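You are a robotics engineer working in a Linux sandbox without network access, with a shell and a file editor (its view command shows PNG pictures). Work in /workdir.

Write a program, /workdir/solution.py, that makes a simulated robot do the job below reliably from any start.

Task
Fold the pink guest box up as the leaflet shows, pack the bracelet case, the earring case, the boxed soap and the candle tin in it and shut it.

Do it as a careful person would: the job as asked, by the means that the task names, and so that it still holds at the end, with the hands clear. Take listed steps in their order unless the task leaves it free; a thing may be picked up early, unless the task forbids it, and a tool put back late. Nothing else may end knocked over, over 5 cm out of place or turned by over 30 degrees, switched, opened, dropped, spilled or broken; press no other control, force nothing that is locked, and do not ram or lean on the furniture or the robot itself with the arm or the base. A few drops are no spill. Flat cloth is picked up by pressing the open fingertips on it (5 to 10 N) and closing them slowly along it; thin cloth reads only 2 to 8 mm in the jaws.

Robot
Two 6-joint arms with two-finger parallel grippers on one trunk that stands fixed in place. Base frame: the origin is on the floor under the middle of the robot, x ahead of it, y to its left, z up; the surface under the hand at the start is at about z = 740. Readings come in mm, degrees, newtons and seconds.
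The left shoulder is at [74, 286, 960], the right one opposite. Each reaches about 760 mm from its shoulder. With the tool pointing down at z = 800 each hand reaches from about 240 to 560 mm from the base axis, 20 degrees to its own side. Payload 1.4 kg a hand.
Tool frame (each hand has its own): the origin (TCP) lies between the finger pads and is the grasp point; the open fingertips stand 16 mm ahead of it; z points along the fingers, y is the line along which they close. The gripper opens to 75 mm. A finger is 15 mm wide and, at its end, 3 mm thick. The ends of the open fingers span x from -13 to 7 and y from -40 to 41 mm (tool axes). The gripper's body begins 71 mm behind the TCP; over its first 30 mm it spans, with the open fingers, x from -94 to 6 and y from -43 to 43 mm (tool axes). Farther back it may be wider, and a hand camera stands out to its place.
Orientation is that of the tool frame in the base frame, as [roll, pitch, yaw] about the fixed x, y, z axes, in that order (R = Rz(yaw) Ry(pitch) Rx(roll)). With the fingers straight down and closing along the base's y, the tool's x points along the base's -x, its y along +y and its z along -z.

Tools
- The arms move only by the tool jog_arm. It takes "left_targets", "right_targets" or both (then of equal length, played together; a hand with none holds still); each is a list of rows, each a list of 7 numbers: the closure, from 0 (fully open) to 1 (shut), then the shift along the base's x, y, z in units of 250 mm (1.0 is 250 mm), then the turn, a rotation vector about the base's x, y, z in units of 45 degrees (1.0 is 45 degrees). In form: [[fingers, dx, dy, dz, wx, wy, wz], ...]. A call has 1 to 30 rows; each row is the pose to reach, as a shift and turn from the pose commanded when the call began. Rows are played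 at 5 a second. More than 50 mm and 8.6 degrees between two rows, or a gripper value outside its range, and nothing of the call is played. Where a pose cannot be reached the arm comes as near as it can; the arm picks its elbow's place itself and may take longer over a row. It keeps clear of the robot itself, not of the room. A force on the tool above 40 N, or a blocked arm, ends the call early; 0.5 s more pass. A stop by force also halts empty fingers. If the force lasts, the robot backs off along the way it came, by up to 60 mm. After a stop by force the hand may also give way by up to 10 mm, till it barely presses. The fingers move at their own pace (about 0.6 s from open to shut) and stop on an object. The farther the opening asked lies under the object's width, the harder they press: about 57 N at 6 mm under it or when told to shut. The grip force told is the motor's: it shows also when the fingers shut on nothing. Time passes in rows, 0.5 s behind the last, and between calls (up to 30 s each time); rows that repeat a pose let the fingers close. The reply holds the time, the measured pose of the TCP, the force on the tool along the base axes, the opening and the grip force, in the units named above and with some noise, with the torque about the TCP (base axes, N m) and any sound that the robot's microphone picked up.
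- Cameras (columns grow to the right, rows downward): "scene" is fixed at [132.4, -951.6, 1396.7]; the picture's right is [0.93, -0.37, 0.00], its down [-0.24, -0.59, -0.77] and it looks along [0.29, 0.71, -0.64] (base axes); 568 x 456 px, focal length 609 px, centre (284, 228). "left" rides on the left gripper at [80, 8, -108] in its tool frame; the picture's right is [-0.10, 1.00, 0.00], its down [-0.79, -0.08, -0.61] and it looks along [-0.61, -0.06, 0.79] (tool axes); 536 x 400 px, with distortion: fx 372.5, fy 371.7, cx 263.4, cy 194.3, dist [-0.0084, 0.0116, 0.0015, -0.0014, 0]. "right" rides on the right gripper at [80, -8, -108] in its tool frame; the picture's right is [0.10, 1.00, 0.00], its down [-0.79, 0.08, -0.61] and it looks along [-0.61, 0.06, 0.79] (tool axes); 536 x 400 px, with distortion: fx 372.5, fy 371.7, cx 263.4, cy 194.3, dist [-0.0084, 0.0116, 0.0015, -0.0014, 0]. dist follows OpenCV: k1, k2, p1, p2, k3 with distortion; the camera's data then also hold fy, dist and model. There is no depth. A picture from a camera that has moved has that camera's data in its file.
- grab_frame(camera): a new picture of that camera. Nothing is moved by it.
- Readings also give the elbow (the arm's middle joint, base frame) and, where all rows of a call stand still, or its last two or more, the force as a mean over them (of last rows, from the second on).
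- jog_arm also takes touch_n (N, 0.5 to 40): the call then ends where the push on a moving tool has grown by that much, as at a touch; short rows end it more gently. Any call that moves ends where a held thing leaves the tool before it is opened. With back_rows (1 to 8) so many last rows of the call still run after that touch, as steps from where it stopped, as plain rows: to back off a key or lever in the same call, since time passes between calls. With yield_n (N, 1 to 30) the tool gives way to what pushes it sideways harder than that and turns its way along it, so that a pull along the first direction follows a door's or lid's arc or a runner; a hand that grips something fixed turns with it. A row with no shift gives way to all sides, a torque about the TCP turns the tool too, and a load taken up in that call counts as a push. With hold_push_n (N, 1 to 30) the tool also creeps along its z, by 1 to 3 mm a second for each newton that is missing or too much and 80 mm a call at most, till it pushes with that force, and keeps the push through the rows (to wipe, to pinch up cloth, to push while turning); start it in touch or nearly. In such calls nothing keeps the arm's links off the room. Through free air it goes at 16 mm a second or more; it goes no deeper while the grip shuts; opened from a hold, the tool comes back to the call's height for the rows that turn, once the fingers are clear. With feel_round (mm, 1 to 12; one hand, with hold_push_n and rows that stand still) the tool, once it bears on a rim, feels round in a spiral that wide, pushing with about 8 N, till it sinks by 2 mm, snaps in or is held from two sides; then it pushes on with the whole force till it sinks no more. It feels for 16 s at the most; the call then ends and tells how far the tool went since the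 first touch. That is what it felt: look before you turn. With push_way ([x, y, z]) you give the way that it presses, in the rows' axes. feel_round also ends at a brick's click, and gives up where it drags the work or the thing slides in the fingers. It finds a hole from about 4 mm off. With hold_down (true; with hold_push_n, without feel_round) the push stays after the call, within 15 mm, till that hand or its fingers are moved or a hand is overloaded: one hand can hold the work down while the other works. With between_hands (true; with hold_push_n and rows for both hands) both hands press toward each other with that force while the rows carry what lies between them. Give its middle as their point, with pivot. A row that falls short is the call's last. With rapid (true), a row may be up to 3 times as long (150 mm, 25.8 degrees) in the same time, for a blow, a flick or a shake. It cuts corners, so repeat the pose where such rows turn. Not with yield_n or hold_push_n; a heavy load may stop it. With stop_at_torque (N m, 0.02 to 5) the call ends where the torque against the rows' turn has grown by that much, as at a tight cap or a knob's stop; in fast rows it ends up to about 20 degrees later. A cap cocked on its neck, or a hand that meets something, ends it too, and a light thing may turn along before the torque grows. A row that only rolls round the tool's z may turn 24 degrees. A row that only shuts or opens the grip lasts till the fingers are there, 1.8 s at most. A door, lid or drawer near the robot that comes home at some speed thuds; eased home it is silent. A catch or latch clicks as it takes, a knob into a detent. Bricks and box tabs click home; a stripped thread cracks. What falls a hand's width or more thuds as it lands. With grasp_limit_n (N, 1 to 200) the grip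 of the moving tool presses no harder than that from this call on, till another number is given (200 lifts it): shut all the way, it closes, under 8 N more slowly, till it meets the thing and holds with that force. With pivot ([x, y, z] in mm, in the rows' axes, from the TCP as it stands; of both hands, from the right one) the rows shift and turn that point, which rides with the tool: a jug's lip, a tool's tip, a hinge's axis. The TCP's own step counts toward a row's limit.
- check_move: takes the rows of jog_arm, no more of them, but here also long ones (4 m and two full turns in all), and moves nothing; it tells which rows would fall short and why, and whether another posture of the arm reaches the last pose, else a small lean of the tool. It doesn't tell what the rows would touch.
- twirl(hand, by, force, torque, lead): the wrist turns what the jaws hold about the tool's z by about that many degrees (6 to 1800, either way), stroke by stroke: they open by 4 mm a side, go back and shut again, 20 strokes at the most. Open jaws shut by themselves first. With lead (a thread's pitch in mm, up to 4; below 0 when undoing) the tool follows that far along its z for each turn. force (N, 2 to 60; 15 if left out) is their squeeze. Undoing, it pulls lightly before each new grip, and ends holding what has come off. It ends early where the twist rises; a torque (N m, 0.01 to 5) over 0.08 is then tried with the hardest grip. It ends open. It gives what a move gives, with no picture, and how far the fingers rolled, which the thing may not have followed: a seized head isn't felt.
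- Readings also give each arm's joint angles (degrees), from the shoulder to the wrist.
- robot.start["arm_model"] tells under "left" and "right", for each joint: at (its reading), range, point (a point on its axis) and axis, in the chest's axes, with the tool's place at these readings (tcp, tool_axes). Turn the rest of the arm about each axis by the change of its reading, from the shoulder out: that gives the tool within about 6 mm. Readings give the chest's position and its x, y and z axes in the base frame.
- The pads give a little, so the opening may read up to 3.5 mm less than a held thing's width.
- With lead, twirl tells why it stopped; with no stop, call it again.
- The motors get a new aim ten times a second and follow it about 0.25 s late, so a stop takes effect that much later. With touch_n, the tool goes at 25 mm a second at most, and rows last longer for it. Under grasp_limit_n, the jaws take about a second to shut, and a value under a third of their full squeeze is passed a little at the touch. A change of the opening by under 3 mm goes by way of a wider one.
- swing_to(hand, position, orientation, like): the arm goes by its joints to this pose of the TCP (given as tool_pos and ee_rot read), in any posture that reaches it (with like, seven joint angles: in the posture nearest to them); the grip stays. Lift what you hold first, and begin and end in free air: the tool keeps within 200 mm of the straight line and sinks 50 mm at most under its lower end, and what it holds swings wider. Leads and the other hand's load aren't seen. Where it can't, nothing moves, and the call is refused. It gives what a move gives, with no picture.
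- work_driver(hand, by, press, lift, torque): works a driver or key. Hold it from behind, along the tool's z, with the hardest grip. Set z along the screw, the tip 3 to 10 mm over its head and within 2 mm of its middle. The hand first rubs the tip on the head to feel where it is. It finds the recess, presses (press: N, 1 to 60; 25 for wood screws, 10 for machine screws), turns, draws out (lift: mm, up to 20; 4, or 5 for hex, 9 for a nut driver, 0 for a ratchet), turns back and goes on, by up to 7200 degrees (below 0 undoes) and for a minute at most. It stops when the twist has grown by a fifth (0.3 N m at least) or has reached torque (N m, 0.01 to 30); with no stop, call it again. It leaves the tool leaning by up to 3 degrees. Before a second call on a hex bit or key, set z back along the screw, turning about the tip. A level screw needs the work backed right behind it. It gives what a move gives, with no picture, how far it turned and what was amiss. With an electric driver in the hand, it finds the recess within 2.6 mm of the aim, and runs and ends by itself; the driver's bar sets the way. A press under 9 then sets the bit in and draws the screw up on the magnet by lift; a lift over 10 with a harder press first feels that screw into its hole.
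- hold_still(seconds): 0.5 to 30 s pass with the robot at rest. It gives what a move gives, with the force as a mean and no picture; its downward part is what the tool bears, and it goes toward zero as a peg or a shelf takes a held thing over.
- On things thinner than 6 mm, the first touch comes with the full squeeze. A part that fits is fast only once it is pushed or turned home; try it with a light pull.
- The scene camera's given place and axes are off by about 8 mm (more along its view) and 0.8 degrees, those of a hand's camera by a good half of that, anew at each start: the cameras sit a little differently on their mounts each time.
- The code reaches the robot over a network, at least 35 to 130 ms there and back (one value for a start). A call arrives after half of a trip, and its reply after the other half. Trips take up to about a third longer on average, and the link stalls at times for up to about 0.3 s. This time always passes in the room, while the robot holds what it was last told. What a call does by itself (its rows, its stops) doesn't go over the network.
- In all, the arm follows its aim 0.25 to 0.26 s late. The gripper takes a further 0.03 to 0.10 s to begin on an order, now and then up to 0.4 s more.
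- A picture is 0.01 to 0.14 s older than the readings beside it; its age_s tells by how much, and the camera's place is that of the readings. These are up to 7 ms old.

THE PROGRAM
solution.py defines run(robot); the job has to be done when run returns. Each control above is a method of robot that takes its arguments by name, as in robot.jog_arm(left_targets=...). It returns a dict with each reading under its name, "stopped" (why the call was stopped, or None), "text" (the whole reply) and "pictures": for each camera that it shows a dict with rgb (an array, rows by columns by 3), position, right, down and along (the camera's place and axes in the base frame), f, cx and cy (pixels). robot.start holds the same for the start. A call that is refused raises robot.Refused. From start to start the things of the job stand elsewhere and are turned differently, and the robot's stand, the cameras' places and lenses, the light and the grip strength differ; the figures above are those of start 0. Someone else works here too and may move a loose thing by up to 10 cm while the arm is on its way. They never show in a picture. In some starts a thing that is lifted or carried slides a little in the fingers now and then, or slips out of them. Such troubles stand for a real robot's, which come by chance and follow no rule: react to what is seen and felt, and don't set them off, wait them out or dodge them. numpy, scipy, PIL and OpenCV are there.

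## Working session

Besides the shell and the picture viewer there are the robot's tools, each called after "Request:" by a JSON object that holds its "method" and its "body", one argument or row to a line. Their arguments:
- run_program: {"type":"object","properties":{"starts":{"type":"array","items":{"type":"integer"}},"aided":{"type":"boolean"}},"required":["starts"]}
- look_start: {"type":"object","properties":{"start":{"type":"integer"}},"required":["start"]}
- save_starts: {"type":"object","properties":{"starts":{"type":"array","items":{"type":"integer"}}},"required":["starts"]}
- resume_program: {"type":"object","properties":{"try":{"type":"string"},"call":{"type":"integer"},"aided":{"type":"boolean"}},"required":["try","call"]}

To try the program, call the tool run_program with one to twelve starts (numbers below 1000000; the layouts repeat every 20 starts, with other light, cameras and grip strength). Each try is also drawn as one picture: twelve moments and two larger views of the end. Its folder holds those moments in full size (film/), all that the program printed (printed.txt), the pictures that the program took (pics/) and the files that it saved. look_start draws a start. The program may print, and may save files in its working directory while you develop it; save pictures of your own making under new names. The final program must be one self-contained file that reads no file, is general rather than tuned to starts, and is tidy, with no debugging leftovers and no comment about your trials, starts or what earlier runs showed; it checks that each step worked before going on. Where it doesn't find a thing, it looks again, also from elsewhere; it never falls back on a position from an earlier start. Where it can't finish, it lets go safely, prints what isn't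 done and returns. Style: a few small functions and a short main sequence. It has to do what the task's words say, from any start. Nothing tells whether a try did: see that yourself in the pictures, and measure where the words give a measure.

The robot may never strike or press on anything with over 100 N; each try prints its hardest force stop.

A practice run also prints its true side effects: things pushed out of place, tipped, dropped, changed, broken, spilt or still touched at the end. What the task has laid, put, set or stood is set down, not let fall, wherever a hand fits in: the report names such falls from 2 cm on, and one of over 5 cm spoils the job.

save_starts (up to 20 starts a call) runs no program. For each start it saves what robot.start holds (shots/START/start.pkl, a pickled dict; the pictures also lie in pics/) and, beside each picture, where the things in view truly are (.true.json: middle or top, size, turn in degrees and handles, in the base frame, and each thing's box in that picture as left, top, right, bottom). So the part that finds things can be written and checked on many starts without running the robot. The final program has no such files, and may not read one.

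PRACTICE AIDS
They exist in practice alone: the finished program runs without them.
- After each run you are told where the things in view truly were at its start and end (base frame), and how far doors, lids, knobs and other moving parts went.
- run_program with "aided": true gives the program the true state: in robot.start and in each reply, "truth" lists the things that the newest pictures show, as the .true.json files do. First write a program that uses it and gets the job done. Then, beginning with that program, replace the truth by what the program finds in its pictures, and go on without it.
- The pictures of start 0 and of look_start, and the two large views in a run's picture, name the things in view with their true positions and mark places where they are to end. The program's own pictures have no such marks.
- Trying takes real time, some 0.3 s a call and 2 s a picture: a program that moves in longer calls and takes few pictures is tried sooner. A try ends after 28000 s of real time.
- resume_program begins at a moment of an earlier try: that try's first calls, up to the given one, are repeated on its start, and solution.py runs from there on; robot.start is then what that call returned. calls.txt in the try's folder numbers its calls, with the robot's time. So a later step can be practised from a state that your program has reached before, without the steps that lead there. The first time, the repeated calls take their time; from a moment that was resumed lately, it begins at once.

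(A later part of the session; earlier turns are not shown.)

Request:
{"method": "run_program", "body": {
  "starts": [180,181,183,185,187,190,192,194,196,198],
  "aided": true
}}

```text
start 180: the program ran to its end; ended at 1306 s after 592 calls; force stops 0; side effects: guest box is still touched; guest box left dust is still touched; picture: runs/069_start180/film.png
truly, at the start (base frame, mm): pink guest box middle [433.0, -181.0, 750.0], turned 179.0 degrees; bracelet case middle [338.0, 202.0, 760.0], turned -40.0 degrees; pink guest box inside top [433.0, -183.0, 752.0], turned 179.0 degrees; earring case middle [384.0, 73.0, 762.0], turned 19.0 degrees; boxed soap middle [470.0, 200.0, 760.0], turned 52.0 degrees; candle tin middle [433.0, -608.0, 762.0], turned 136.0 degrees; pink guest box right side middle [320.0, -179.0, 750.0], turned to 0.0 degrees (shut 90.0, open 0.0); pink guest box right back ear middle [318.0, -297.0, 750.0], turned to 0.0 degrees (shut 90.0, open 0.0); packing board middle [433.0, -203.0, 744.0], turned -91.0 degrees; pink guest box back wall middle [431.0, -299.0, 750.0], turned to -0.0 degrees (shut 90.0, open 0.0); pink guest box inner wall middle [436.0, -3.0, 750.0], turned to 0.0 degrees (shut 90.0, open 0.0); pink guest box right front ear middle [322.0, -62.0, 750.0], turned to -0.0 degrees (shut 90.0, open 0.0); pink guest box wall top middle [435.0, -33.0, 750.0], turned to -0.0 degrees (shut 90.0, open 0.0); pink guest box front wall middle [435.0, -63.0, 750.0], turned to -0.0 degrees (shut 90.0, open 0.0); pink guest box right lid wing middle [326.0, -414.0, 750.0], turned to 0.0 degrees (shut 90.0, open 0.0); pink guest box lid middle [429.0, -412.0, 750.0], turned to 0.0 degrees (shut 90.0,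 open 0.0)
truly, at the end (base frame, mm): pink guest box middle [358.0, -25.0, 750.0], turned 177.0 degrees; bracelet case middle [354.0, 120.0, 760.0], turned -1.0 degrees; earring case middle [396.0, 300.0, 753.0], turned -2.0 degrees; boxed soap middle [469.0, 200.0, 760.0], turned 52.0 degrees; candle tin middle [431.0, -608.0, 762.0], turned 136.0 degrees; pink guest box left lid wing middle [427.0, -263.0, 773.0], turned to 96.1 degrees (shut 90.0, open 0.0); pink guest box lid middle [347.0, -256.0, 752.0], turned to -1.7 degrees (shut 90.0, open 0.0); pink guest box right back ear middle [297.0, -110.0, 777.0], turned to 89.3 degrees (shut 90.0, open 0.0); pink guest box back wall middle [353.0, -143.0, 751.0], turned to 1.9 degrees (shut 90.0, open 0.0); pink guest box left back ear middle [411.0, -116.0, 777.0], turned to 89.2 degrees (shut 90.0, open 0.0); packing board middle [431.0, -203.0, 744.0], turned -91.0 degrees; pink guest box right side middle [272.0, -20.0, 777.0], turned to 89.9 degrees (shut 90.0, open 0.0); pink guest box lid flap middle [342.0, -362.0, 761.0], turned to 23.7 degrees (shut 90.0, open 0.0); pink guest box left side middle [445.0, -29.0, 777.0], turned to 89.8 degrees (shut 90.0, open 0.0); pink guest box inner wall middle [362.0, 60.0, 778.0], turned to 91.5 degrees (shut 90.0, open 0.0); pink guest box front wall middle [363.0, 67.0, 777.0], turned to 89.5 degrees (shut 90.0, open 0.0)
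truly, parts that move: pink guest box right side turns from 90 (shut) to 0 (open) degrees: 0 at the start, 0 to 158.3 on the way, 89.9 at the end; pink guest box right back ear turns from 90 (shut) to 0 (open) degrees: 0 at the start, -64.9 to 157.2 on the way, 89.3 at the end; pink guest box back wall turns from 90 (shut) to 0 (open) degrees: -0 at the start, -0.3 to 87.5 on the way, 1.9 at the end; pink guest box inner wall turns from 90 (shut) to 0 (open) degrees: 0 at the start, -0.1 to 112.3 on the way, 91.5 at the end; pink guest box right front ear turns from 90 (shut) to 0 (open) degrees: -0 at the start, -69.7 to 149.8 on the way, 89.6 at the end; pink guest box wall top turns from 90 (shut) to 0 (open) degrees: -0 at the start, -0 to 97 on the way, 87.7 at the end; pink guest box front wall turns from 90 (shut) to 0 (open) degrees: -0 at the start, -0.2 to 90.1 on the way, 89.5 at the end; pink guest box right lid wing turns from 90 (shut) to 0 (open) degrees: 0 at the start, 0 to 0.3 on the way, 0.2 at the end

start 181: the program ran to its end; ended at 1037 s after 506 calls; force stops 0; side effects: none; picture: runs/069_start181/film.png
truly, at the start (base frame, mm): pink guest box middle [348.0, -128.0, 750.0], turned 180.0 degrees; bracelet case middle [362.0, 338.0, 751.0], turned 158.0 degrees; pink guest box inside top [348.0, -130.0, 752.0], turned 180.0 degrees; earring case middle [194.0, 127.0, 762.0], turned -8.0 degrees; boxed soap middle [253.0, 223.0, 760.0], turned 48.0 degrees; candle tin middle [289.0, -539.0, 762.0], turned 160.0 degrees; pink guest box back wall middle [348.0, -247.0, 750.0], turned to -0.0 degrees (shut 90.0, open 0.0); packing board middle [348.0, -150.0, 744.0], turned -90.0 degrees; pink guest box right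 back ear middle [235.0, -246.0, 750.0], turned to 0.0 degrees (shut 90.0, open 0.0); pink guest box right side middle [235.0, -128.0, 750.0], turned to 0.0 degrees (shut 90.0, open 0.0); pink guest box left back ear middle [461.0, -246.0, 750.0], turned to 0.0 degrees (shut 90.0, open 0.0); pink guest box inner wall middle [348.0, 49.0, 750.0], turned to 0.0 degrees (shut 90.0, open 0.0); pink guest box lid middle [348.0, -360.0, 750.0], turned to 0.0 degrees (shut 90.0, open 0.0); pink guest box right front ear middle [235.0, -11.0, 750.0], turned to -0.0 degrees (shut 90.0, open 0.0); pink guest box left side middle [461.0, -128.0, 750.0], turned to 0.0 degrees (shut 90.0, open 0.0); pink guest box wall top middle [348.0, 20.0, 750.0], turned to -0.0 degrees (shut 90.0, open 0.0)
truly, at the end (base frame, mm): pink guest box middle [388.0, -14.0, 750.0], turned 180.0 degrees; packing board middle [348.0, -150.0, 744.0], turned -90.0 degrees; pink guest box wall top middle [388.0, 75.0, 804.0], turned to 89.1 degrees (shut 90.0, open 0.0); pink guest box front wall middle [388.0, 78.0, 777.0], turned to 89.5 degrees (shut 90.0, open 0.0); pink guest box back wall middle [387.0, -106.0, 777.0], turned to 87.8 degrees (shut 90.0, open 0.0); pink guest box inner wall middle [388.0, 71.0, 777.0], turned to 90.1 degrees (shut 90.0, open 0.0); pink guest box lid flap middle [388.0, 66.0, 776.0], turned to 85.9 degrees (shut 90.0, open 0.0); pink guest box lid middle [388.0, -21.0, 801.0], turned to 93.9 degrees (shut 90.0, open 0.0); pink guest box right lid wing middle [306.0, -18.0, 780.0], turned to 90.1 degrees (shut 90.0, open 0.0); pink guest box right side middle [301.0, -14.0, 777.0], turned to 89.8 degrees (shut 90.0, open 0.0); pink guest box left side middle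 [474.0, -14.0, 777.0], turned to 89.9 degrees (shut 90.0, open 0.0); guest box leaflet middle [653.0, -70.0, 873.0], turned -96.0 degrees
truly, parts that move: pink guest box back wall turns from 90 (shut) to 0 (open) degrees: -0 at the start, -0.2 to 90.5 on the way, 87.8 at the end; pink guest box right back ear turns from 90 (shut) to 0 (open) degrees: 0 at the start, -54.8 to 157.3 on the way, 90.2 at the end; pink guest box right side turns from 90 (shut) to 0 (open) degrees: 0 at the start, 0 to 155.1 on the way, 89.8 at the end; pink guest box left back ear turns from 90 (shut) to 0 (open) degrees: 0 at the start, -60.5 to 157.3 on the way, 89.6 at the end; pink guest box inner wall turns from 90 (shut) to 0 (open) degrees: 0 at the start, -0.1 to 111 on the way, 90.1 at the end; pink guest box lid turns from 90 (shut) to 0 (open) degrees: 0 at the start, -2.3 to 93.9 on the way, 93.9 at the end; pink guest box right front ear turns from 90 (shut) to 0 (open) degrees: -0 at the start, -59.4 to 150.3 on the way, 89.6 at the end; pink guest box left side turns from 90 (shut) to 0 (open) degrees: 0 at the start, 0 to 157.2 on the way, 89.9 at the end

start 183: the program ran to its end; ended at 1077 s after 535 calls; force stops 1, the hardest at 47 N; side effects: none; picture: runs/069_start183/film.png
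truly, at the start (base frame, mm): pink guest box middle [298.0, -178.0, 750.0], turned -180.0 degrees; bracelet case middle [278.0, 227.0, 760.0], turned -147.0 degrees; pink guest box inside top [298.0, -180.0, 752.0], turned -180.0 degrees; earring case middle [258.0, 77.0, 762.0], turned -139.0 degrees; boxed soap middle [481.0, 60.0, 756.0], turned -156.0 degrees; candle tin middle [256.0, -619.0, 762.0], turned -97.0 degrees; pink guest box inner wall middle [298.0, -1.0, 750.0], turned to 0.0 degrees (shut 90.0, open 0.0); pink guest box wall top middle [298.0, -30.0, 750.0], turned to -0.0 degrees (shut 90.0, open 0.0); pink guest box front wall middle [298.0, -60.0, 750.0], turned to -0.0 degrees (shut 90.0, open 0.0); pink guest box back wall middle [298.0, -297.0, 750.0], turned to -0.0 degrees (shut 90.0, open 0.0); pink guest box right front ear middle [185.0, -61.0, 750.0], turned to -0.0 degrees (shut 90.0, open 0.0); packing board middle [298.0, -200.0, 744.0], turned -90.0 degrees; pink guest box right back ear middle [185.0, -296.0, 750.0], turned to 0.0 degrees (shut 90.0, open 0.0); pink guest box left front ear middle [411.0, -61.0, 750.0], turned to -0.0 degrees (shut 90.0, open 0.0); pink guest box left back ear middle [411.0, -296.0, 750.0], turned to 0.0 degrees (shut 90.0, open 0.0); pink guest box right side middle [185.0, -178.0, 750.0], turned to -0.0 degrees (shut 90.0, open 0.0)
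truly, at the end (base frame, mm): pink guest box middle [384.0, -27.0, 750.0], turned -179.0 degrees; pink guest box wall top middle [383.0, 62.0, 804.0], turned to 88.1 degrees (shut 90.0, open 0.0); packing board middle [298.0, -200.0, 744.0], turned -90.0 degrees; pink guest box front wall middle [383.0, 65.0, 777.0], turned to 89.5 degrees (shut 90.0, open 0.0); pink guest box right front ear middle [325.0, 61.0, 777.0], turned to 89.6 degrees (shut 90.0, open 0.0); pink guest box inner wall middle [383.0, 58.0, 778.0], turned to 91.1 degrees (shut 90.0, open 0.0); pink guest box lid flap middle [383.0, 54.0, 775.0], turned to 87.5 degrees (shut 90.0, open 0.0); pink guest box right back ear middle [327.0, -116.0, 777.0], turned to 89.6 degrees (shut 90.0, open 0.0); pink guest box back wall middle [384.0, -119.0, 777.0], turned to 89.5 degrees (shut 90.0, open 0.0); guest box leaflet middle [599.0, -251.0, 873.0], turned -97.0 degrees; pink guest box lid middle [384.0, -32.0, 800.0], turned to 92.6 degrees (shut 90.0, open 0.0); pink guest box right side middle [297.0, -28.0, 777.0], turned to 89.5 degrees (shut 90.0, open 0.0); pink guest box right lid wing middle [301.0, -30.0, 779.0], turned to 88.1 degrees (shut 90.0, open 0.0); pink guest box left side middle [470.0, -26.0, 777.0], turned to 89.5 degrees (shut 90.0, open 0.0)
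truly, parts that move: pink guest box inner wall turns from 90 (shut) to 0 (open) degrees: 0 at the start, -0.1 to 109.4 on the way, 91.1 at the end; pink guest box wall top turns from 90 (shut) to 0 (open) degrees: -0 at the start, -0 to 97 on the way, 88.1 at the end; pink guest box front wall turns from 90 (shut) to 0 (open) degrees: -0 at the start, -0.1 to 89.9 on the way, 89.5 at the end; pink guest box back wall turns from 90 (shut) to 0 (open) degrees: -0 at the start, -0.3 to 90.5 on the way, 89.5 at the end; pink guest box right front ear turns from 90 (shut) to 0 (open) degrees: -0 at the start, -70.3 to 150.4 on the way, 89.6 at the end; pink guest box right back ear turns from 90 (shut) to 0 (open) degrees: 0 at the start, -70.3 to 158 on the way, 89.6 at the end; pink guest box left front ear turns from 90 (shut) to 0 (open) degrees: -0 at the start, -34.2 to 150.5 on the way, 89.6 at the end; pink guest box left back ear turns from 90 (shut) to 0 (open) degrees: 0 at the start, -34.6 to 157 on the way, 90 at the end

start 185: the program ran to its end; ended at 1101 s after 538 calls; force stops 1, the hardest at 40 N; side effects: none; picture: runs/069_start185/film.png
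truly, at the start (base frame, mm): pink guest box middle [435.0, -194.0, 750.0], turned -179.0 degrees; bracelet case middle [436.0, 218.0, 760.0], turned 148.0 degrees; pink guest box inside top [435.0, -196.0, 752.0], turned -179.0 degrees; earring case middle [313.0, 141.0, 762.0], turned -89.0 degrees; boxed soap middle [581.0, 168.0, 760.0], turned -108.0 degrees; candle tin middle [406.0, -672.0, 759.0], turned 70.0 degrees; pink guest box right side middle [321.0, -195.0, 750.0], turned to -0.0 degrees (shut 90.0, open 0.0); pink guest box right back ear middle [323.0, -313.0, 750.0], turned to 0.0 degrees (shut 90.0, open 0.0); pink guest box right front ear middle [321.0, -78.0, 750.0], turned to -0.0 degrees (shut 90.0, open 0.0); packing board middle [435.0, -216.0, 744.0], turned -89.0 degrees; pink guest box back wall middle [436.0, -312.0, 750.0], turned to -0.0 degrees (shut 90.0, open 0.0); pink guest box inner wall middle [433.0, -17.0, 750.0], turned to 0.0 degrees (shut 90.0, open 0.0); pink guest box right lid wing middle [334.0, -430.0, 750.0], turned to 0.0 degrees (shut 90.0, open 0.0); pink guest box wall top middle [433.0, -46.0, 750.0], turned to 0.0 degrees (shut 90.0, open 0.0); pink guest box front wall middle [434.0, -76.0, 750.0], turned to -0.0 degrees (shut 90.0, open 0.0); pink guest box lid middle [437.0, -425.0, 750.0], turned to 0.0 degrees (shut 90.0, open 0.0)
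truly, at the end (base frame, mm): pink guest box middle [417.0, -23.0, 750.0], turned 178.0 degrees; packing board middle [435.0, -216.0, 744.0], turned -89.0 degrees; pink guest box wall top middle [420.0, 66.0, 804.0], turned to 88.7 degrees (shut 90.0, open 0.0); pink guest box back wall middle [414.0, -115.0, 777.0], turned to 89.6 degrees (shut 90.0, open 0.0); pink guest box right back ear middle [357.0, -109.0, 777.0], turned to 90.3 degrees (shut 90.0, open 0.0); pink guest box front wall middle [420.0, 69.0, 777.0], turned to 89.5 degrees (shut 90.0, open 0.0); pink guest box inner wall middle [420.0, 62.0, 778.0], turned to 90.5 degrees (shut 90.0, open 0.0); pink guest box lid flap middle [420.0, 58.0, 775.0], turned to 87.5 degrees (shut 90.0, open 0.0); pink guest box lid middle [417.0, -28.0, 800.0], turned to 92.6 degrees (shut 90.0, open 0.0); pink guest box right lid wing middle [335.0, -23.0, 779.0], turned to 90.1 degrees (shut 90.0, open 0.0); pink guest box right side middle [330.0, -20.0, 777.0], turned to 89.6 degrees (shut 90.0, open 0.0); pink guest box left side middle [504.0, -26.0, 777.0], turned to 89.5 degrees (shut 90.0, open 0.0); guest box leaflet middle [770.0, -111.0, 873.0], turned -101.0 degrees
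truly, parts that move: pink guest box right side turns from 90 (shut) to 0 (open) degrees: -0 at the start, -0 to 157.9 on the way, 89.6 at the end; pink guest box right back ear turns from 90 (shut) to 0 (open) degrees: 0 at the start, -64.9 to 156.8 on the way, 90.3 at the end; pink guest box right front ear turns from 90 (shut) to 0 (open) degrees: -0 at the start, -68.3 to 150.1 on the way, 89.6 at the end; pink guest box back wall turns from 90 (shut) to 0 (open) degrees: -0 at the start, -0.7 to 90.5 on the way, 89.6 at the end; pink guest box inner wall turns from 90 (shut) to 0 (open) degrees: 0 at the start, -0.1 to 107.9 on the way, 90.5 at the end; pink guest box right lid wing turns from 90 (shut) to 0 (open) degrees: 0 at the start, 0 to 162.2 on the way, 90.1 at the end; pink guest box wall top turns from 90 (shut) to 0 (open) degrees: 0 at the start, 0 to 97.1 on the way, 88.7 at the end; pink guest box front wall turns from 90 (shut) to 0 (open) degrees: -0 at the start, -0.4 to 90.4 on the way, 89.5 at the end

start 187: the program ran to its end; ended at 1205 s after 578 calls; force stops 0; side effects: none; picture: runs/069_start187/film.png
truly, at the start (base frame, mm): pink guest box middle [437.0, -130.0, 750.0], turned -179.0 degrees; bracelet case middle [398.0, 242.0, 760.0], turned -168.0 degrees; pink guest box inside top [437.0, -132.0, 752.0], turned -179.0 degrees; earring case middle [346.0, 342.0, 753.0], turned 101.0 degrees; boxed soap middle [541.0, 215.0, 760.0], turned 92.0 degrees; candle tin middle [571.0, -512.0, 762.0], turned -60.0 degrees; pink guest box right side middle [324.0, -131.0, 750.0], turned to 0.0 degrees (shut 90.0, open 0.0); pink guest box right back ear middle [325.0, -249.0, 750.0], turned to 0.0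 degrees (shut 90.0, open 0.0); pink guest box right front ear middle [323.0, -14.0, 750.0], turned to -0.0 degrees (shut 90.0, open 0.0); pink guest box inner wall middle [435.0, 47.0, 750.0], turned to 0.0 degrees (shut 90.0, open 0.0); pink guest box wall top middle [435.0, 18.0, 750.0], turned to -0.0 degrees (shut 90.0, open 0.0); packing board middle [437.0, -152.0, 744.0], turned -89.0 degrees; pink guest box back wall middle [438.0, -248.0, 750.0], turned to -0.0 degrees (shut 90.0, open 0.0); pink guest box front wall middle [436.0, -12.0, 750.0], turned to -0.0 degrees (shut 90.0, open 0.0); pink guest box right lid wing middle [336.0, -366.0, 750.0], turned to 0.0 degrees (shut 90.0, open 0.0); pink guest box lid middle [439.0, -361.0, 750.0], turned to 0.0 degrees (shut 90.0, open 0.0)
truly, at the end (base frame, mm): pink guest box middle [418.0, -36.0, 750.0], turned -180.0 degrees; pink guest box wall top middle [418.0, 53.0, 804.0], turned to 89.7 degrees (shut 90.0, open 0.0); pink guest box back wall middle [418.0, -128.0, 777.0], turned to 87.8 degrees (shut 90.0, open 0.0); pink guest box right back ear middle [361.0, -124.0, 777.0], turned to 90.2 degrees (shut 90.0, open 0.0); pink guest box front wall middle [418.0, 56.0, 777.0], turned to 89.5 degrees (shut 90.0, open 0.0); packing board middle [437.0, -152.0, 744.0], turned -89.0 degrees; pink guest box inner wall middle [418.0, 49.0, 777.0], turned to 89.5 degrees (shut 90.0, open 0.0); pink guest box lid flap middle [418.0, 44.0, 776.0], turned to 85.6 degrees (shut 90.0, open 0.0); pink guest box lid middle [418.0, -43.0, 801.0], turned to 94.2 degrees (shut 90.0, open 0.0); pink guest box right lid wing middle [336.0, -40.0, 780.0], turned to 89.6 degrees (shut 90.0, open 0.0); pink guest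 box right side middle [331.0, -36.0, 777.0], turned to 89.8 degrees (shut 90.0, open 0.0); pink guest box left lid wing middle [498.0, -40.0, 780.0], turned to 93.3 degrees (shut 90.0, open 0.0); pink guest box left side middle [504.0, -36.0, 777.0], turned to 89.7 degrees (shut 90.0, open 0.0); guest box leaflet middle [769.0, -104.0, 873.0], turned -94.0 degrees
truly, parts that move: pink guest box right side turns from 90 (shut) to 0 (open) degrees: 0 at the start, 0 to 158.5 on the way, 89.8 at the end; pink guest box right back ear turns from 90 (shut) to 0 (open) degrees: 0 at the start, -66.2 to 157 on the way, 90.2 at the end; pink guest box right front ear turns from 90 (shut) to 0 (open) degrees: -0 at the start, -70.3 to 150.2 on the way, 89.6 at the end; pink guest box inner wall turns from 90 (shut) to 0 (open) degrees: 0 at the start, -0.1 to 108.7 on the way, 89.5 at the end; pink guest box wall top turns from 90 (shut) to 0 (open) degrees: -0 at the start, -0 to 98.1 on the way, 89.7 at the end; pink guest box back wall turns from 90 (shut) to 0 (open) degrees: -0 at the start, -0.3 to 90.5 on the way, 87.8 at the end; pink guest box front wall turns from 90 (shut) to 0 (open) degrees: -0 at the start, -0.7 to 90.4 on the way, 89.5 at the end; pink guest box right lid wing turns from 90 (shut) to 0 (open) degrees: 0 at the start, 0 to 160.9 on the way, 89.6 at the end

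start 190: the program ran to its end; ended at 1067 s after 522 calls; force stops 0; side effects: none; picture: runs/069_start190/film.png
truly, at the start (base frame, mm): pink guest box middle [439.0, 9.0, 750.0], turned 178.0 degrees; bracelet case middle [631.0, 344.0, 756.0], turned -82.0 degrees; pink guest box inside top [439.0, 7.0, 752.0], turned 178.0 degrees; earring case middle [352.0, 257.0, 762.0], turned -106.0 degrees; boxed soap middle [487.0, 256.0, 760.0], turned -25.0 degrees; candle tin middle [487.0, -396.0, 762.0], turned -177.0 degrees; pink guest box right back ear middle [323.0, -106.0, 750.0], turned to 0.0 degrees (shut 90.0, open 0.0); pink guest box right front ear middle [330.0, 129.0, 750.0], turned to -0.0 degrees (shut 90.0, open 0.0); pink guest box right side middle [326.0, 12.0, 750.0], turned to -0.0 degrees (shut 90.0, open 0.0); pink guest box right lid wing middle [330.0, -223.0, 750.0], turned to 0.0 degrees (shut 90.0, open 0.0); pink guest box inner wall middle [444.0, 186.0, 750.0], turned to 0.0 degrees (shut 90.0, open 0.0); pink guest box wall top middle [443.0, 157.0, 750.0], turned to -0.0 degrees (shut 90.0, open 0.0); pink guest box back wall middle [436.0, -109.0, 750.0], turned to -0.0 degrees (shut 90.0, open 0.0); pink guest box front wall middle [443.0, 127.0, 750.0], turned to -0.0 degrees (shut 90.0, open 0.0); packing board middle [439.0, -13.0, 744.0], turned -92.0 degrees; pink guest box lid middle [433.0, -222.0, 750.0], turned to 0.0 degrees (shut 90.0, open 0.0)
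truly, at the end (base frame, mm): pink guest box middle [404.0, 31.0, 750.0], turned 179.0 degrees; pink guest box wall top middle [405.0, 119.0, 804.0], turned to 88.2 degrees (shut 90.0, open 0.0); pink guest box front wall middle [405.0, 122.0, 777.0], turned to 89.5 degrees (shut 90.0, open 0.0); pink guest box back wall middle [402.0, -62.0, 777.0], turned to 87.8 degrees (shut 90.0, open 0.0); pink guest box inner wall middle [405.0, 115.0, 778.0], turned to 91.0 degrees (shut 90.0, open 0.0); pink guest box lid middle [403.0, 24.0, 800.0], turned to 94.3 degrees (shut 90.0, open 0.0); packing board middle [439.0, -13.0, 744.0], turned -92.0 degrees; pink guest box right lid wing middle [321.0, 28.0, 779.0], turned to 89.9 degrees (shut 90.0, open 0.0); pink guest box right side middle [317.0, 32.0, 777.0], turned to 89.8 degrees (shut 90.0, open 0.0); pink guest box left side middle [490.0, 29.0, 777.0], turned to 90.0 degrees (shut 90.0, open 0.0)
truly, parts that move: pink guest box right back ear turns from 90 (shut) to 0 (open) degrees: 0 at the start, -68.4 to 157.5 on the way, 90.1 at the end; pink guest box right front ear turns from 90 (shut) to 0 (open) degrees: -0 at the start, -68.4 to 149.5 on the way, 89.6 at the end; pink guest box right side turns from 90 (shut) to 0 (open) degrees: -0 at the start, -0 to 158.4 on the way, 89.8 at the end; pink guest box right lid wing turns from 90 (shut) to 0 (open) degrees: 0 at the start, 0 to 160.2 on the way, 89.9 at the end; pink guest box inner wall turns from 90 (shut) to 0 (open) degrees: 0 at the start, 0 to 109.4 on the way, 91 at the end; pink guest box wall top turns from 90 (shut) to 0 (open) degrees: -0 at the start, -0 to 97.3 on the way, 88.2 at the end; pink guest box back wall turns from 90 (shut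) to 0 (open) degrees: -0 at the start, -0.6 to 90.5 on the way, 87.8 at the end; pink guest box front wall turns from 90 (shut) to 0 (open) degrees: -0 at the start, -0.3 to 90.4 on the way, 89.5 at the end

start 192: the program ran to its end; ended at 1051 s after 509 calls; force stops 1, the hardest at 40 N; side effects: none; picture: runs/069_start192/film.png
truly, at the start (base frame, mm): pink guest box middle [493.0, -57.0, 750.0], turned 179.0 degrees; bracelet case middle [379.0, 294.0, 760.0], turned -4.0 degrees; pink guest box inside top [493.0, -58.0, 752.0], turned 179.0 degrees; earring case middle [471.0, 206.0, 762.0], turned -119.0 degrees; boxed soap middle [572.0, 376.0, 757.0], turned -115.0 degrees; candle tin middle [606.0, -427.0, 762.0], turned -88.0 degrees; pink guest box right side middle [380.0, -55.0, 750.0], turned to -0.0 degrees (shut 90.0, open 0.0); pink guest box right back ear middle [379.0, -173.0, 750.0], turned to 0.0 degrees (shut 90.0, open 0.0); pink guest box right front ear middle [381.0, 62.0, 750.0], turned to -0.0 degrees (shut 90.0, open 0.0); packing board middle [493.0, -78.0, 744.0], turned -91.0 degrees; pink guest box back wall middle [492.0, -175.0, 750.0], turned to -0.0 degrees (shut 90.0, open 0.0); pink guest box right lid wing middle [388.0, -290.0, 750.0], turned to 0.0 degrees (shut 90.0, open 0.0); pink guest box front wall middle [494.0, 62.0, 750.0], turned to -0.0 degrees (shut 90.0, open 0.0); pink guest box wall top middle [495.0, 91.0, 750.0], turned to -0.0 degrees (shut 90.0, open 0.0); pink guest box inner wall middle [495.0, 121.0, 750.0], turned to 0.0 degrees (shut 90.0, open 0.0); pink guest box lid middle [490.0, -288.0, 750.0], turned to 0.0 degrees (shut 90.0, open 0.0)
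truly, at the end (base frame, mm): pink guest box middle [425.0, -8.0, 750.0], turned 179.0 degrees; pink guest box wall top middle [426.0, 81.0, 804.0], turned to 88.2 degrees (shut 90.0, open 0.0); pink guest box front wall middle [426.0, 84.0, 777.0], turned to 89.5 degrees (shut 90.0, open 0.0); pink guest box back wall middle [425.0, -99.0, 777.0], turned to 89.7 degrees (shut 90.0, open 0.0); pink guest box inner wall middle [426.0, 77.0, 778.0], turned to 91.0 degrees (shut 90.0, open 0.0); pink guest box lid flap middle [426.0, 73.0, 775.0], turned to 87.7 degrees (shut 90.0, open 0.0); packing board middle [493.0, -78.0, 744.0], turned -91.0 degrees; pink guest box lid middle [425.0, -13.0, 800.0], turned to 92.5 degrees (shut 90.0, open 0.0); pink guest box right side middle [339.0, -7.0, 777.0], turned to 89.5 degrees (shut 90.0, open 0.0); pink guest box right lid wing middle [344.0, -10.0, 779.0], turned to 90.2 degrees (shut 90.0, open 0.0); pink guest box left side middle [512.0, -9.0, 777.0], turned to 89.5 degrees (shut 90.0, open 0.0)
truly, parts that move: pink guest box right side turns from 90 (shut) to 0 (open) degrees: -0 at the start, -0 to 148.7 on the way, 89.5 at the end; pink guest box right back ear turns from 90 (shut) to 0 (open) degrees: 0 at the start, -28.8 to 156.6 on the way, 89.6 at the end; pink guest box right front ear turns from 90 (shut) to 0 (open) degrees: -0 at the start, -28.5 to 149.9 on the way, 89.6 at the end; pink guest box back wall turns from 90 (shut) to 0 (open) degrees: -0 at the start, -0.2 to 90.5 on the way, 89.7 at the end; pink guest box right lid wing turns from 90 (shut) to 0 (open) degrees: 0 at the start, 0 to 163.4 on the way, 90.2 at the end; pink guest box front wall turns from 90 (shut) to 0 (open) degrees: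 -0 at the start, -0.2 to 90.1 on the way, 89.5 at the end; pink guest box wall top turns from 90 (shut) to 0 (open) degrees: -0 at the start, -0 to 97 on the way, 88.2 at the end; pink guest box inner wall turns from 90 (shut) to 0 (open) degrees: 0 at the start, 0 to 112 on the way, 91 at the end

start 194: the program ran to its end; ended at 1091 s after 542 calls; force stops 1, the hardest at 40 N; side effects: none; picture: runs/069_start194/film.png
truly, at the start (base frame, mm): pink guest box middle [447.0, -57.0, 750.0], turned -179.0 degrees; bracelet case middle [373.0, 331.0, 760.0], turned -122.0 degrees; pink guest box inside top [447.0, -58.0, 752.0], turned -179.0 degrees; earring case middle [299.0, 186.0, 762.0], turned 18.0 degrees; boxed soap middle [603.0, 283.0, 759.0], turned 55.0 degrees; candle tin middle [575.0, -502.0, 762.0], turned -162.0 degrees; pink guest box inner wall middle [445.0, 121.0, 750.0], turned to 0.0 degrees (shut 90.0, open 0.0); pink guest box right front ear middle [333.0, 60.0, 750.0], turned to -0.0 degrees (shut 90.0, open 0.0); pink guest box wall top middle [446.0, 91.0, 750.0], turned to -0.0 degrees (shut 90.0, open 0.0); pink guest box right back ear middle [335.0, -175.0, 750.0], turned to 0.0 degrees (shut 90.0, open 0.0); pink guest box right side middle [334.0, -58.0, 750.0], turned to -0.0 degrees (shut 90.0, open 0.0); pink guest box front wall middle [446.0, 62.0, 750.0], turned to -0.0 degrees (shut 90.0, open 0.0); pink guest box back wall middle [448.0, -175.0, 750.0], turned to -0.0 degrees (shut 90.0, open 0.0); packing board middle [447.0, -78.0, 744.0], turned -89.0 degrees; pink guest box right lid wing middle [347.0, -293.0, 750.0], turned to 0.0 degrees (shut 90.0, open 0.0); pink guest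 box left front ear middle [559.0, 62.0, 750.0], turned to -0.0 degrees (shut 90.0, open 0.0)
truly, at the end (base frame, mm): pink guest box middle [416.0, -25.0, 750.0], turned -179.0 degrees; pink guest box inside top [416.0, -26.0, 752.0], turned -179.0 degrees; pink guest box wall top middle [415.0, 64.0, 804.0], turned to 89.8 degrees (shut 90.0, open 0.0); pink guest box front wall middle [415.0, 67.0, 777.0], turned to 89.5 degrees (shut 90.0, open 0.0); pink guest box right back ear middle [360.0, -114.0, 777.0], turned to 90.2 degrees (shut 90.0, open 0.0); pink guest box inner wall middle [415.0, 60.0, 777.0], turned to 89.4 degrees (shut 90.0, open 0.0); pink guest box back wall middle [417.0, -117.0, 777.0], turned to 87.8 degrees (shut 90.0, open 0.0); pink guest box lid flap middle [415.0, 55.0, 775.0], turned to 85.4 degrees (shut 90.0, open 0.0); packing board middle [447.0, -78.0, 744.0], turned -89.0 degrees; pink guest box lid middle [416.0, -32.0, 800.0], turned to 94.4 degrees (shut 90.0, open 0.0); pink guest box right side middle [330.0, -26.0, 777.0], turned to 90.0 degrees (shut 90.0, open 0.0); pink guest box left lid wing middle [494.0, -28.0, 780.0], turned to 100.9 degrees (shut 90.0, open 0.0); pink guest box left side middle [503.0, -24.0, 777.0], turned to 90.0 degrees (shut 90.0, open 0.0)
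truly, parts that move: pink guest box inner wall turns from 90 (shut) to 0 (open) degrees: 0 at the start, 0 to 111.4 on the way, 89.4 at the end; pink guest box right front ear turns from 90 (shut) to 0 (open) degrees: -0 at the start, -73.6 to 149.9 on the way, 89.6 at the end; pink guest box wall top turns from 90 (shut) to 0 (open) degrees: -0 at the start, -0 to 97.3 on the way, 89.8 at the end; pink guest box right back ear turns from 90 (shut) to 0 (open) degrees: 0 at the start, -73.6 to 157.1 on the way, 90.2 at the end; pink guest box right side turns from 90 (shut) to 0 (open) degrees: -0 at the start, -0 to 159.6 on the way, 90 at the end; pink guest box front wall turns from 90 (shut) to 0 (open) degrees: -0 at the start, -0.2 to 90.4 on the way, 89.5 at the end; pink guest box back wall turns from 90 (shut) to 0 (open) degrees: -0 at the start, -0.2 to 90.5 on the way, 87.8 at the end; pink guest box right lid wing turns from 90 (shut) to 0 (open) degrees: 0 at the start, 0 to 158.6 on the way, 90 at the end

start 196: the program ran to its end; ended at 1089 s after 558 calls; force stops 0; side effects: none; picture: runs/069_start196/film.png
truly, at the start (base frame, mm): pink guest box middle [448.0, 21.0, 750.0], turned -179.0 degrees; bracelet case middle [404.0, 388.0, 760.0], turned 33.0 degrees; pink guest box inside top [448.0, 19.0, 752.0], turned -179.0 degrees; earring case middle [282.0, 221.0, 760.0], turned -76.0 degrees; boxed soap middle [580.0, 329.0, 760.0], turned 24.0 degrees; candle tin middle [439.0, -479.0, 753.0], turned 104.0 degrees; pink guest box right back ear middle [336.0, -98.0, 750.0], turned to 0.0 degrees (shut 90.0, open 0.0); pink guest box right side middle [335.0, 20.0, 750.0], turned to -0.0 degrees (shut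 90.0, open 0.0); pink guest box right front ear middle [334.0, 137.0, 750.0], turned to -0.0 degrees (shut 90.0, open 0.0); pink guest box right lid wing middle [348.0, -215.0, 750.0], turned to 0.0 degrees (shut 90.0, open 0.0); pink guest box inner wall middle [446.0, 199.0, 750.0], turned to 0.0 degrees (shut 90.0, open 0.0); pink guest box wall top middle [446.0, 169.0, 750.0], turned to 0.0 degrees (shut 90.0, open 0.0); pink guest box back wall middle [449.0, -97.0, 750.0], turned to -0.0 degrees (shut 90.0, open 0.0); pink guest box front wall middle [447.0, 139.0, 750.0], turned to -0.0 degrees (shut 90.0, open 0.0); packing board middle [448.0, -1.0, 744.0], turned -89.0 degrees; pink guest box lid middle [451.0, -210.0, 750.0], turned to 0.0 degrees (shut 90.0, open 0.0)
truly, at the end (base frame, mm): pink guest box middle [391.0, 36.0, 750.0], turned -178.0 degrees; pink guest box wall top middle [388.0, 124.0, 804.0], turned to 88.2 degrees (shut 90.0, open 0.0); pink guest box front wall middle [388.0, 127.0, 777.0], turned to 89.5 degrees (shut 90.0, open 0.0); pink guest box right front ear middle [331.0, 122.0, 777.0], turned to 89.6 degrees (shut 90.0, open 0.0); pink guest box right back ear middle [336.0, -54.0, 777.0], turned to 89.6 degrees (shut 90.0, open 0.0); pink guest box inner wall middle [388.0, 120.0, 778.0], turned to 91.1 degrees (shut 90.0, open 0.0); pink guest box lid flap middle [389.0, 116.0, 779.0], turned to 86.7 degrees (shut 90.0, open 0.0); pink guest box back wall middle [393.0, -57.0, 777.0], turned to 87.7 degrees (shut 90.0, open 0.0); pink guest box lid middle [391.0, 28.0, 802.0], turned to 93.0 degrees (shut 90.0, open 0.0); pink guest box right lid wing middle [308.0, 29.0, 782.0], turned to 88.6 degrees (shut 90.0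, open 0.0); pink guest box right side middle [304.0, 33.0, 777.0], turned to 89.5 degrees (shut 90.0, open 0.0); packing board middle [448.0, -1.0, 744.0], turned -89.0 degrees; pink guest box left side middle [477.0, 38.0, 777.0], turned to 89.5 degrees (shut 90.0, open 0.0)
truly, parts that move: pink guest box right back ear turns from 90 (shut) to 0 (open) degrees: 0 at the start, -76.2 to 156.6 on the way, 89.6 at the end; pink guest box right side turns from 90 (shut) to 0 (open) degrees: -0 at the start, -0 to 160.4 on the way, 89.5 at the end; pink guest box right front ear turns from 90 (shut) to 0 (open) degrees: -0 at the start, -76.2 to 150.5 on the way, 89.6 at the end; pink guest box right lid wing turns from 90 (shut) to 0 (open) degrees: 0 at the start, 0 to 160.9 on the way, 88.6 at the end; pink guest box inner wall turns from 90 (shut) to 0 (open) degrees: 0 at the start, 0 to 108.4 on the way, 91.1 at the end; pink guest box wall top turns from 90 (shut) to 0 (open) degrees: 0 at the start, 0 to 97.2 on the way, 88.2 at the end; pink guest box back wall turns from 90 (shut) to 0 (open) degrees: -0 at the start, -0.2 to 90.5 on the way, 87.7 at the end; pink guest box front wall turns from 90 (shut) to 0 (open) degrees: -0 at the start, -0.3 to 90.4 on the way, 89.5 at the end

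start 198: the program ran to its end; ended at 1300 s after 580 calls; force stops 0; side effects: guest box is still touched; picture: runs/069_start198/film.png
truly, at the start (base frame, mm): pink guest box middle [444.0, -57.0, 750.0], turned 178.0 degrees; bracelet case middle [463.0, 255.0, 760.0], turned -132.0 degrees; pink guest box inside top [444.0, -59.0, 752.0], turned 178.0 degrees; earring case middle [575.0, 232.0, 762.0], turned -105.0 degrees; boxed soap middle [451.0, 391.0, 756.0], turned -30.0 degrees; candle tin middle [491.0, -617.0, 753.0], turned 141.0 degrees; pink guest box right side middle [331.0, -53.0, 750.0], turned to -0.0 degrees (shut 90.0, open 0.0); pink guest box right back ear middle [327.0, -171.0, 750.0], turned to 0.0 degrees (shut 90.0, open 0.0); packing board middle [443.0, -79.0, 744.0], turned -92.0 degrees; pink guest box back wall middle [440.0, -175.0, 750.0], turned to -0.0 degrees (shut 90.0, open 0.0); pink guest box right front ear middle [335.0, 64.0, 750.0], turned to -0.0 degrees (shut 90.0, open 0.0); pink guest box right lid wing middle [333.0, -288.0, 750.0], turned to 0.0 degrees (shut 90.0, open 0.0); pink guest box front wall middle [448.0, 61.0, 750.0], turned to -0.0 degrees (shut 90.0, open 0.0); pink guest box lid middle [436.0, -288.0, 750.0], turned to 0.0 degrees (shut 90.0, open 0.0); pink guest box wall top middle [449.0, 91.0, 750.0], turned to 0.0 degrees (shut 90.0, open 0.0); pink guest box left side middle [557.0, -61.0, 750.0], turned to -0.0 degrees (shut 90.0, open 0.0)
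truly, at the end (base frame, mm): pink guest box middle [415.0, -29.0, 750.0], turned -178.0 degrees; pink guest box inside top [415.0, -31.0, 752.0], turned -178.0 degrees; earring case middle [575.0, 232.0, 762.0], turned -104.0 degrees; candle tin middle [491.0, -617.0, 753.0], turned 141.0 degrees; pink guest box right lid wing middle [329.0, -265.0, 782.0], turned to 53.8 degrees (shut 90.0, open 0.0); packing board middle [444.0, -79.0, 744.0], turned -92.0 degrees; pink guest box right back ear middle [361.0, -119.0, 777.0], turned to 89.4 degrees (shut 90.0, open 0.0); pink guest box left back ear middle [475.0, -116.0, 777.0], turned to 89.4 degrees (shut 90.0, open 0.0); pink guest box back wall middle [419.0, -147.0, 754.0], turned to 6.8 degrees (shut 90.0, open 0.0); pink guest box lid middle [423.0, -260.0, 765.0], turned to -1.5 degrees (shut 90.0, open 0.0); pink guest box right side middle [329.0, -32.0, 777.0], turned to 89.8 degrees (shut 90.0, open 0.0); pink guest box left side middle [502.0, -26.0, 777.0], turned to 89.8 degrees (shut 90.0, open 0.0); pink guest box inner wall middle [413.0, 56.0, 778.0], turned to 91.1 degrees (shut 90.0, open 0.0); pink guest box lid flap middle [426.0, -365.0, 782.0], turned to 20.8 degrees (shut 90.0, open 0.0); pink guest box front wall middle [412.0, 63.0, 777.0], turned to 89.5 degrees (shut 90.0, open 0.0); pink guest box wall top middle [412.0, 59.0, 804.0], turned to 88.1 degrees (shut 90.0, open 0.0)
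truly, parts that move: pink guest box right side turns from 90 (shut) to 0 (open) degrees: -0 at the start, -0 to 160 on the way, 89.8 at the end; pink guest box right back ear turns from 90 (shut) to 0 (open) degrees: 0 at the start, -75 to 157.1 on the way, 89.4 at the end; pink guest box back wall turns from 90 (shut) to 0 (open) degrees: -0 at the start, -0.1 to 87.8 on the way, 6.8 at the end; pink guest box right front ear turns from 90 (shut) to 0 (open) degrees: -0 at the start, -75 to 150.2 on the way, 89.6 at the end; pink guest box right lid wing turns from 90 (shut) to 0 (open) degrees: 0 at the start, 0 to 93.2 on the way, 53.8 at the end; pink guest box front wall turns from 90 (shut) to 0 (open) degrees: -0 at the start, -0.2 to 90.1 on the way, 89.5 at the end; pink guest box lid turns from 90 (shut) to 0 (open) degrees: 0 at the start, -1.9 to 0.2 on the way, -1.5 at the end; pink guest box wall top turns from 90 (shut) to 0 (open) degrees: 0 at the start, 0 to 97.3 on the way, 88.1 at the end
```

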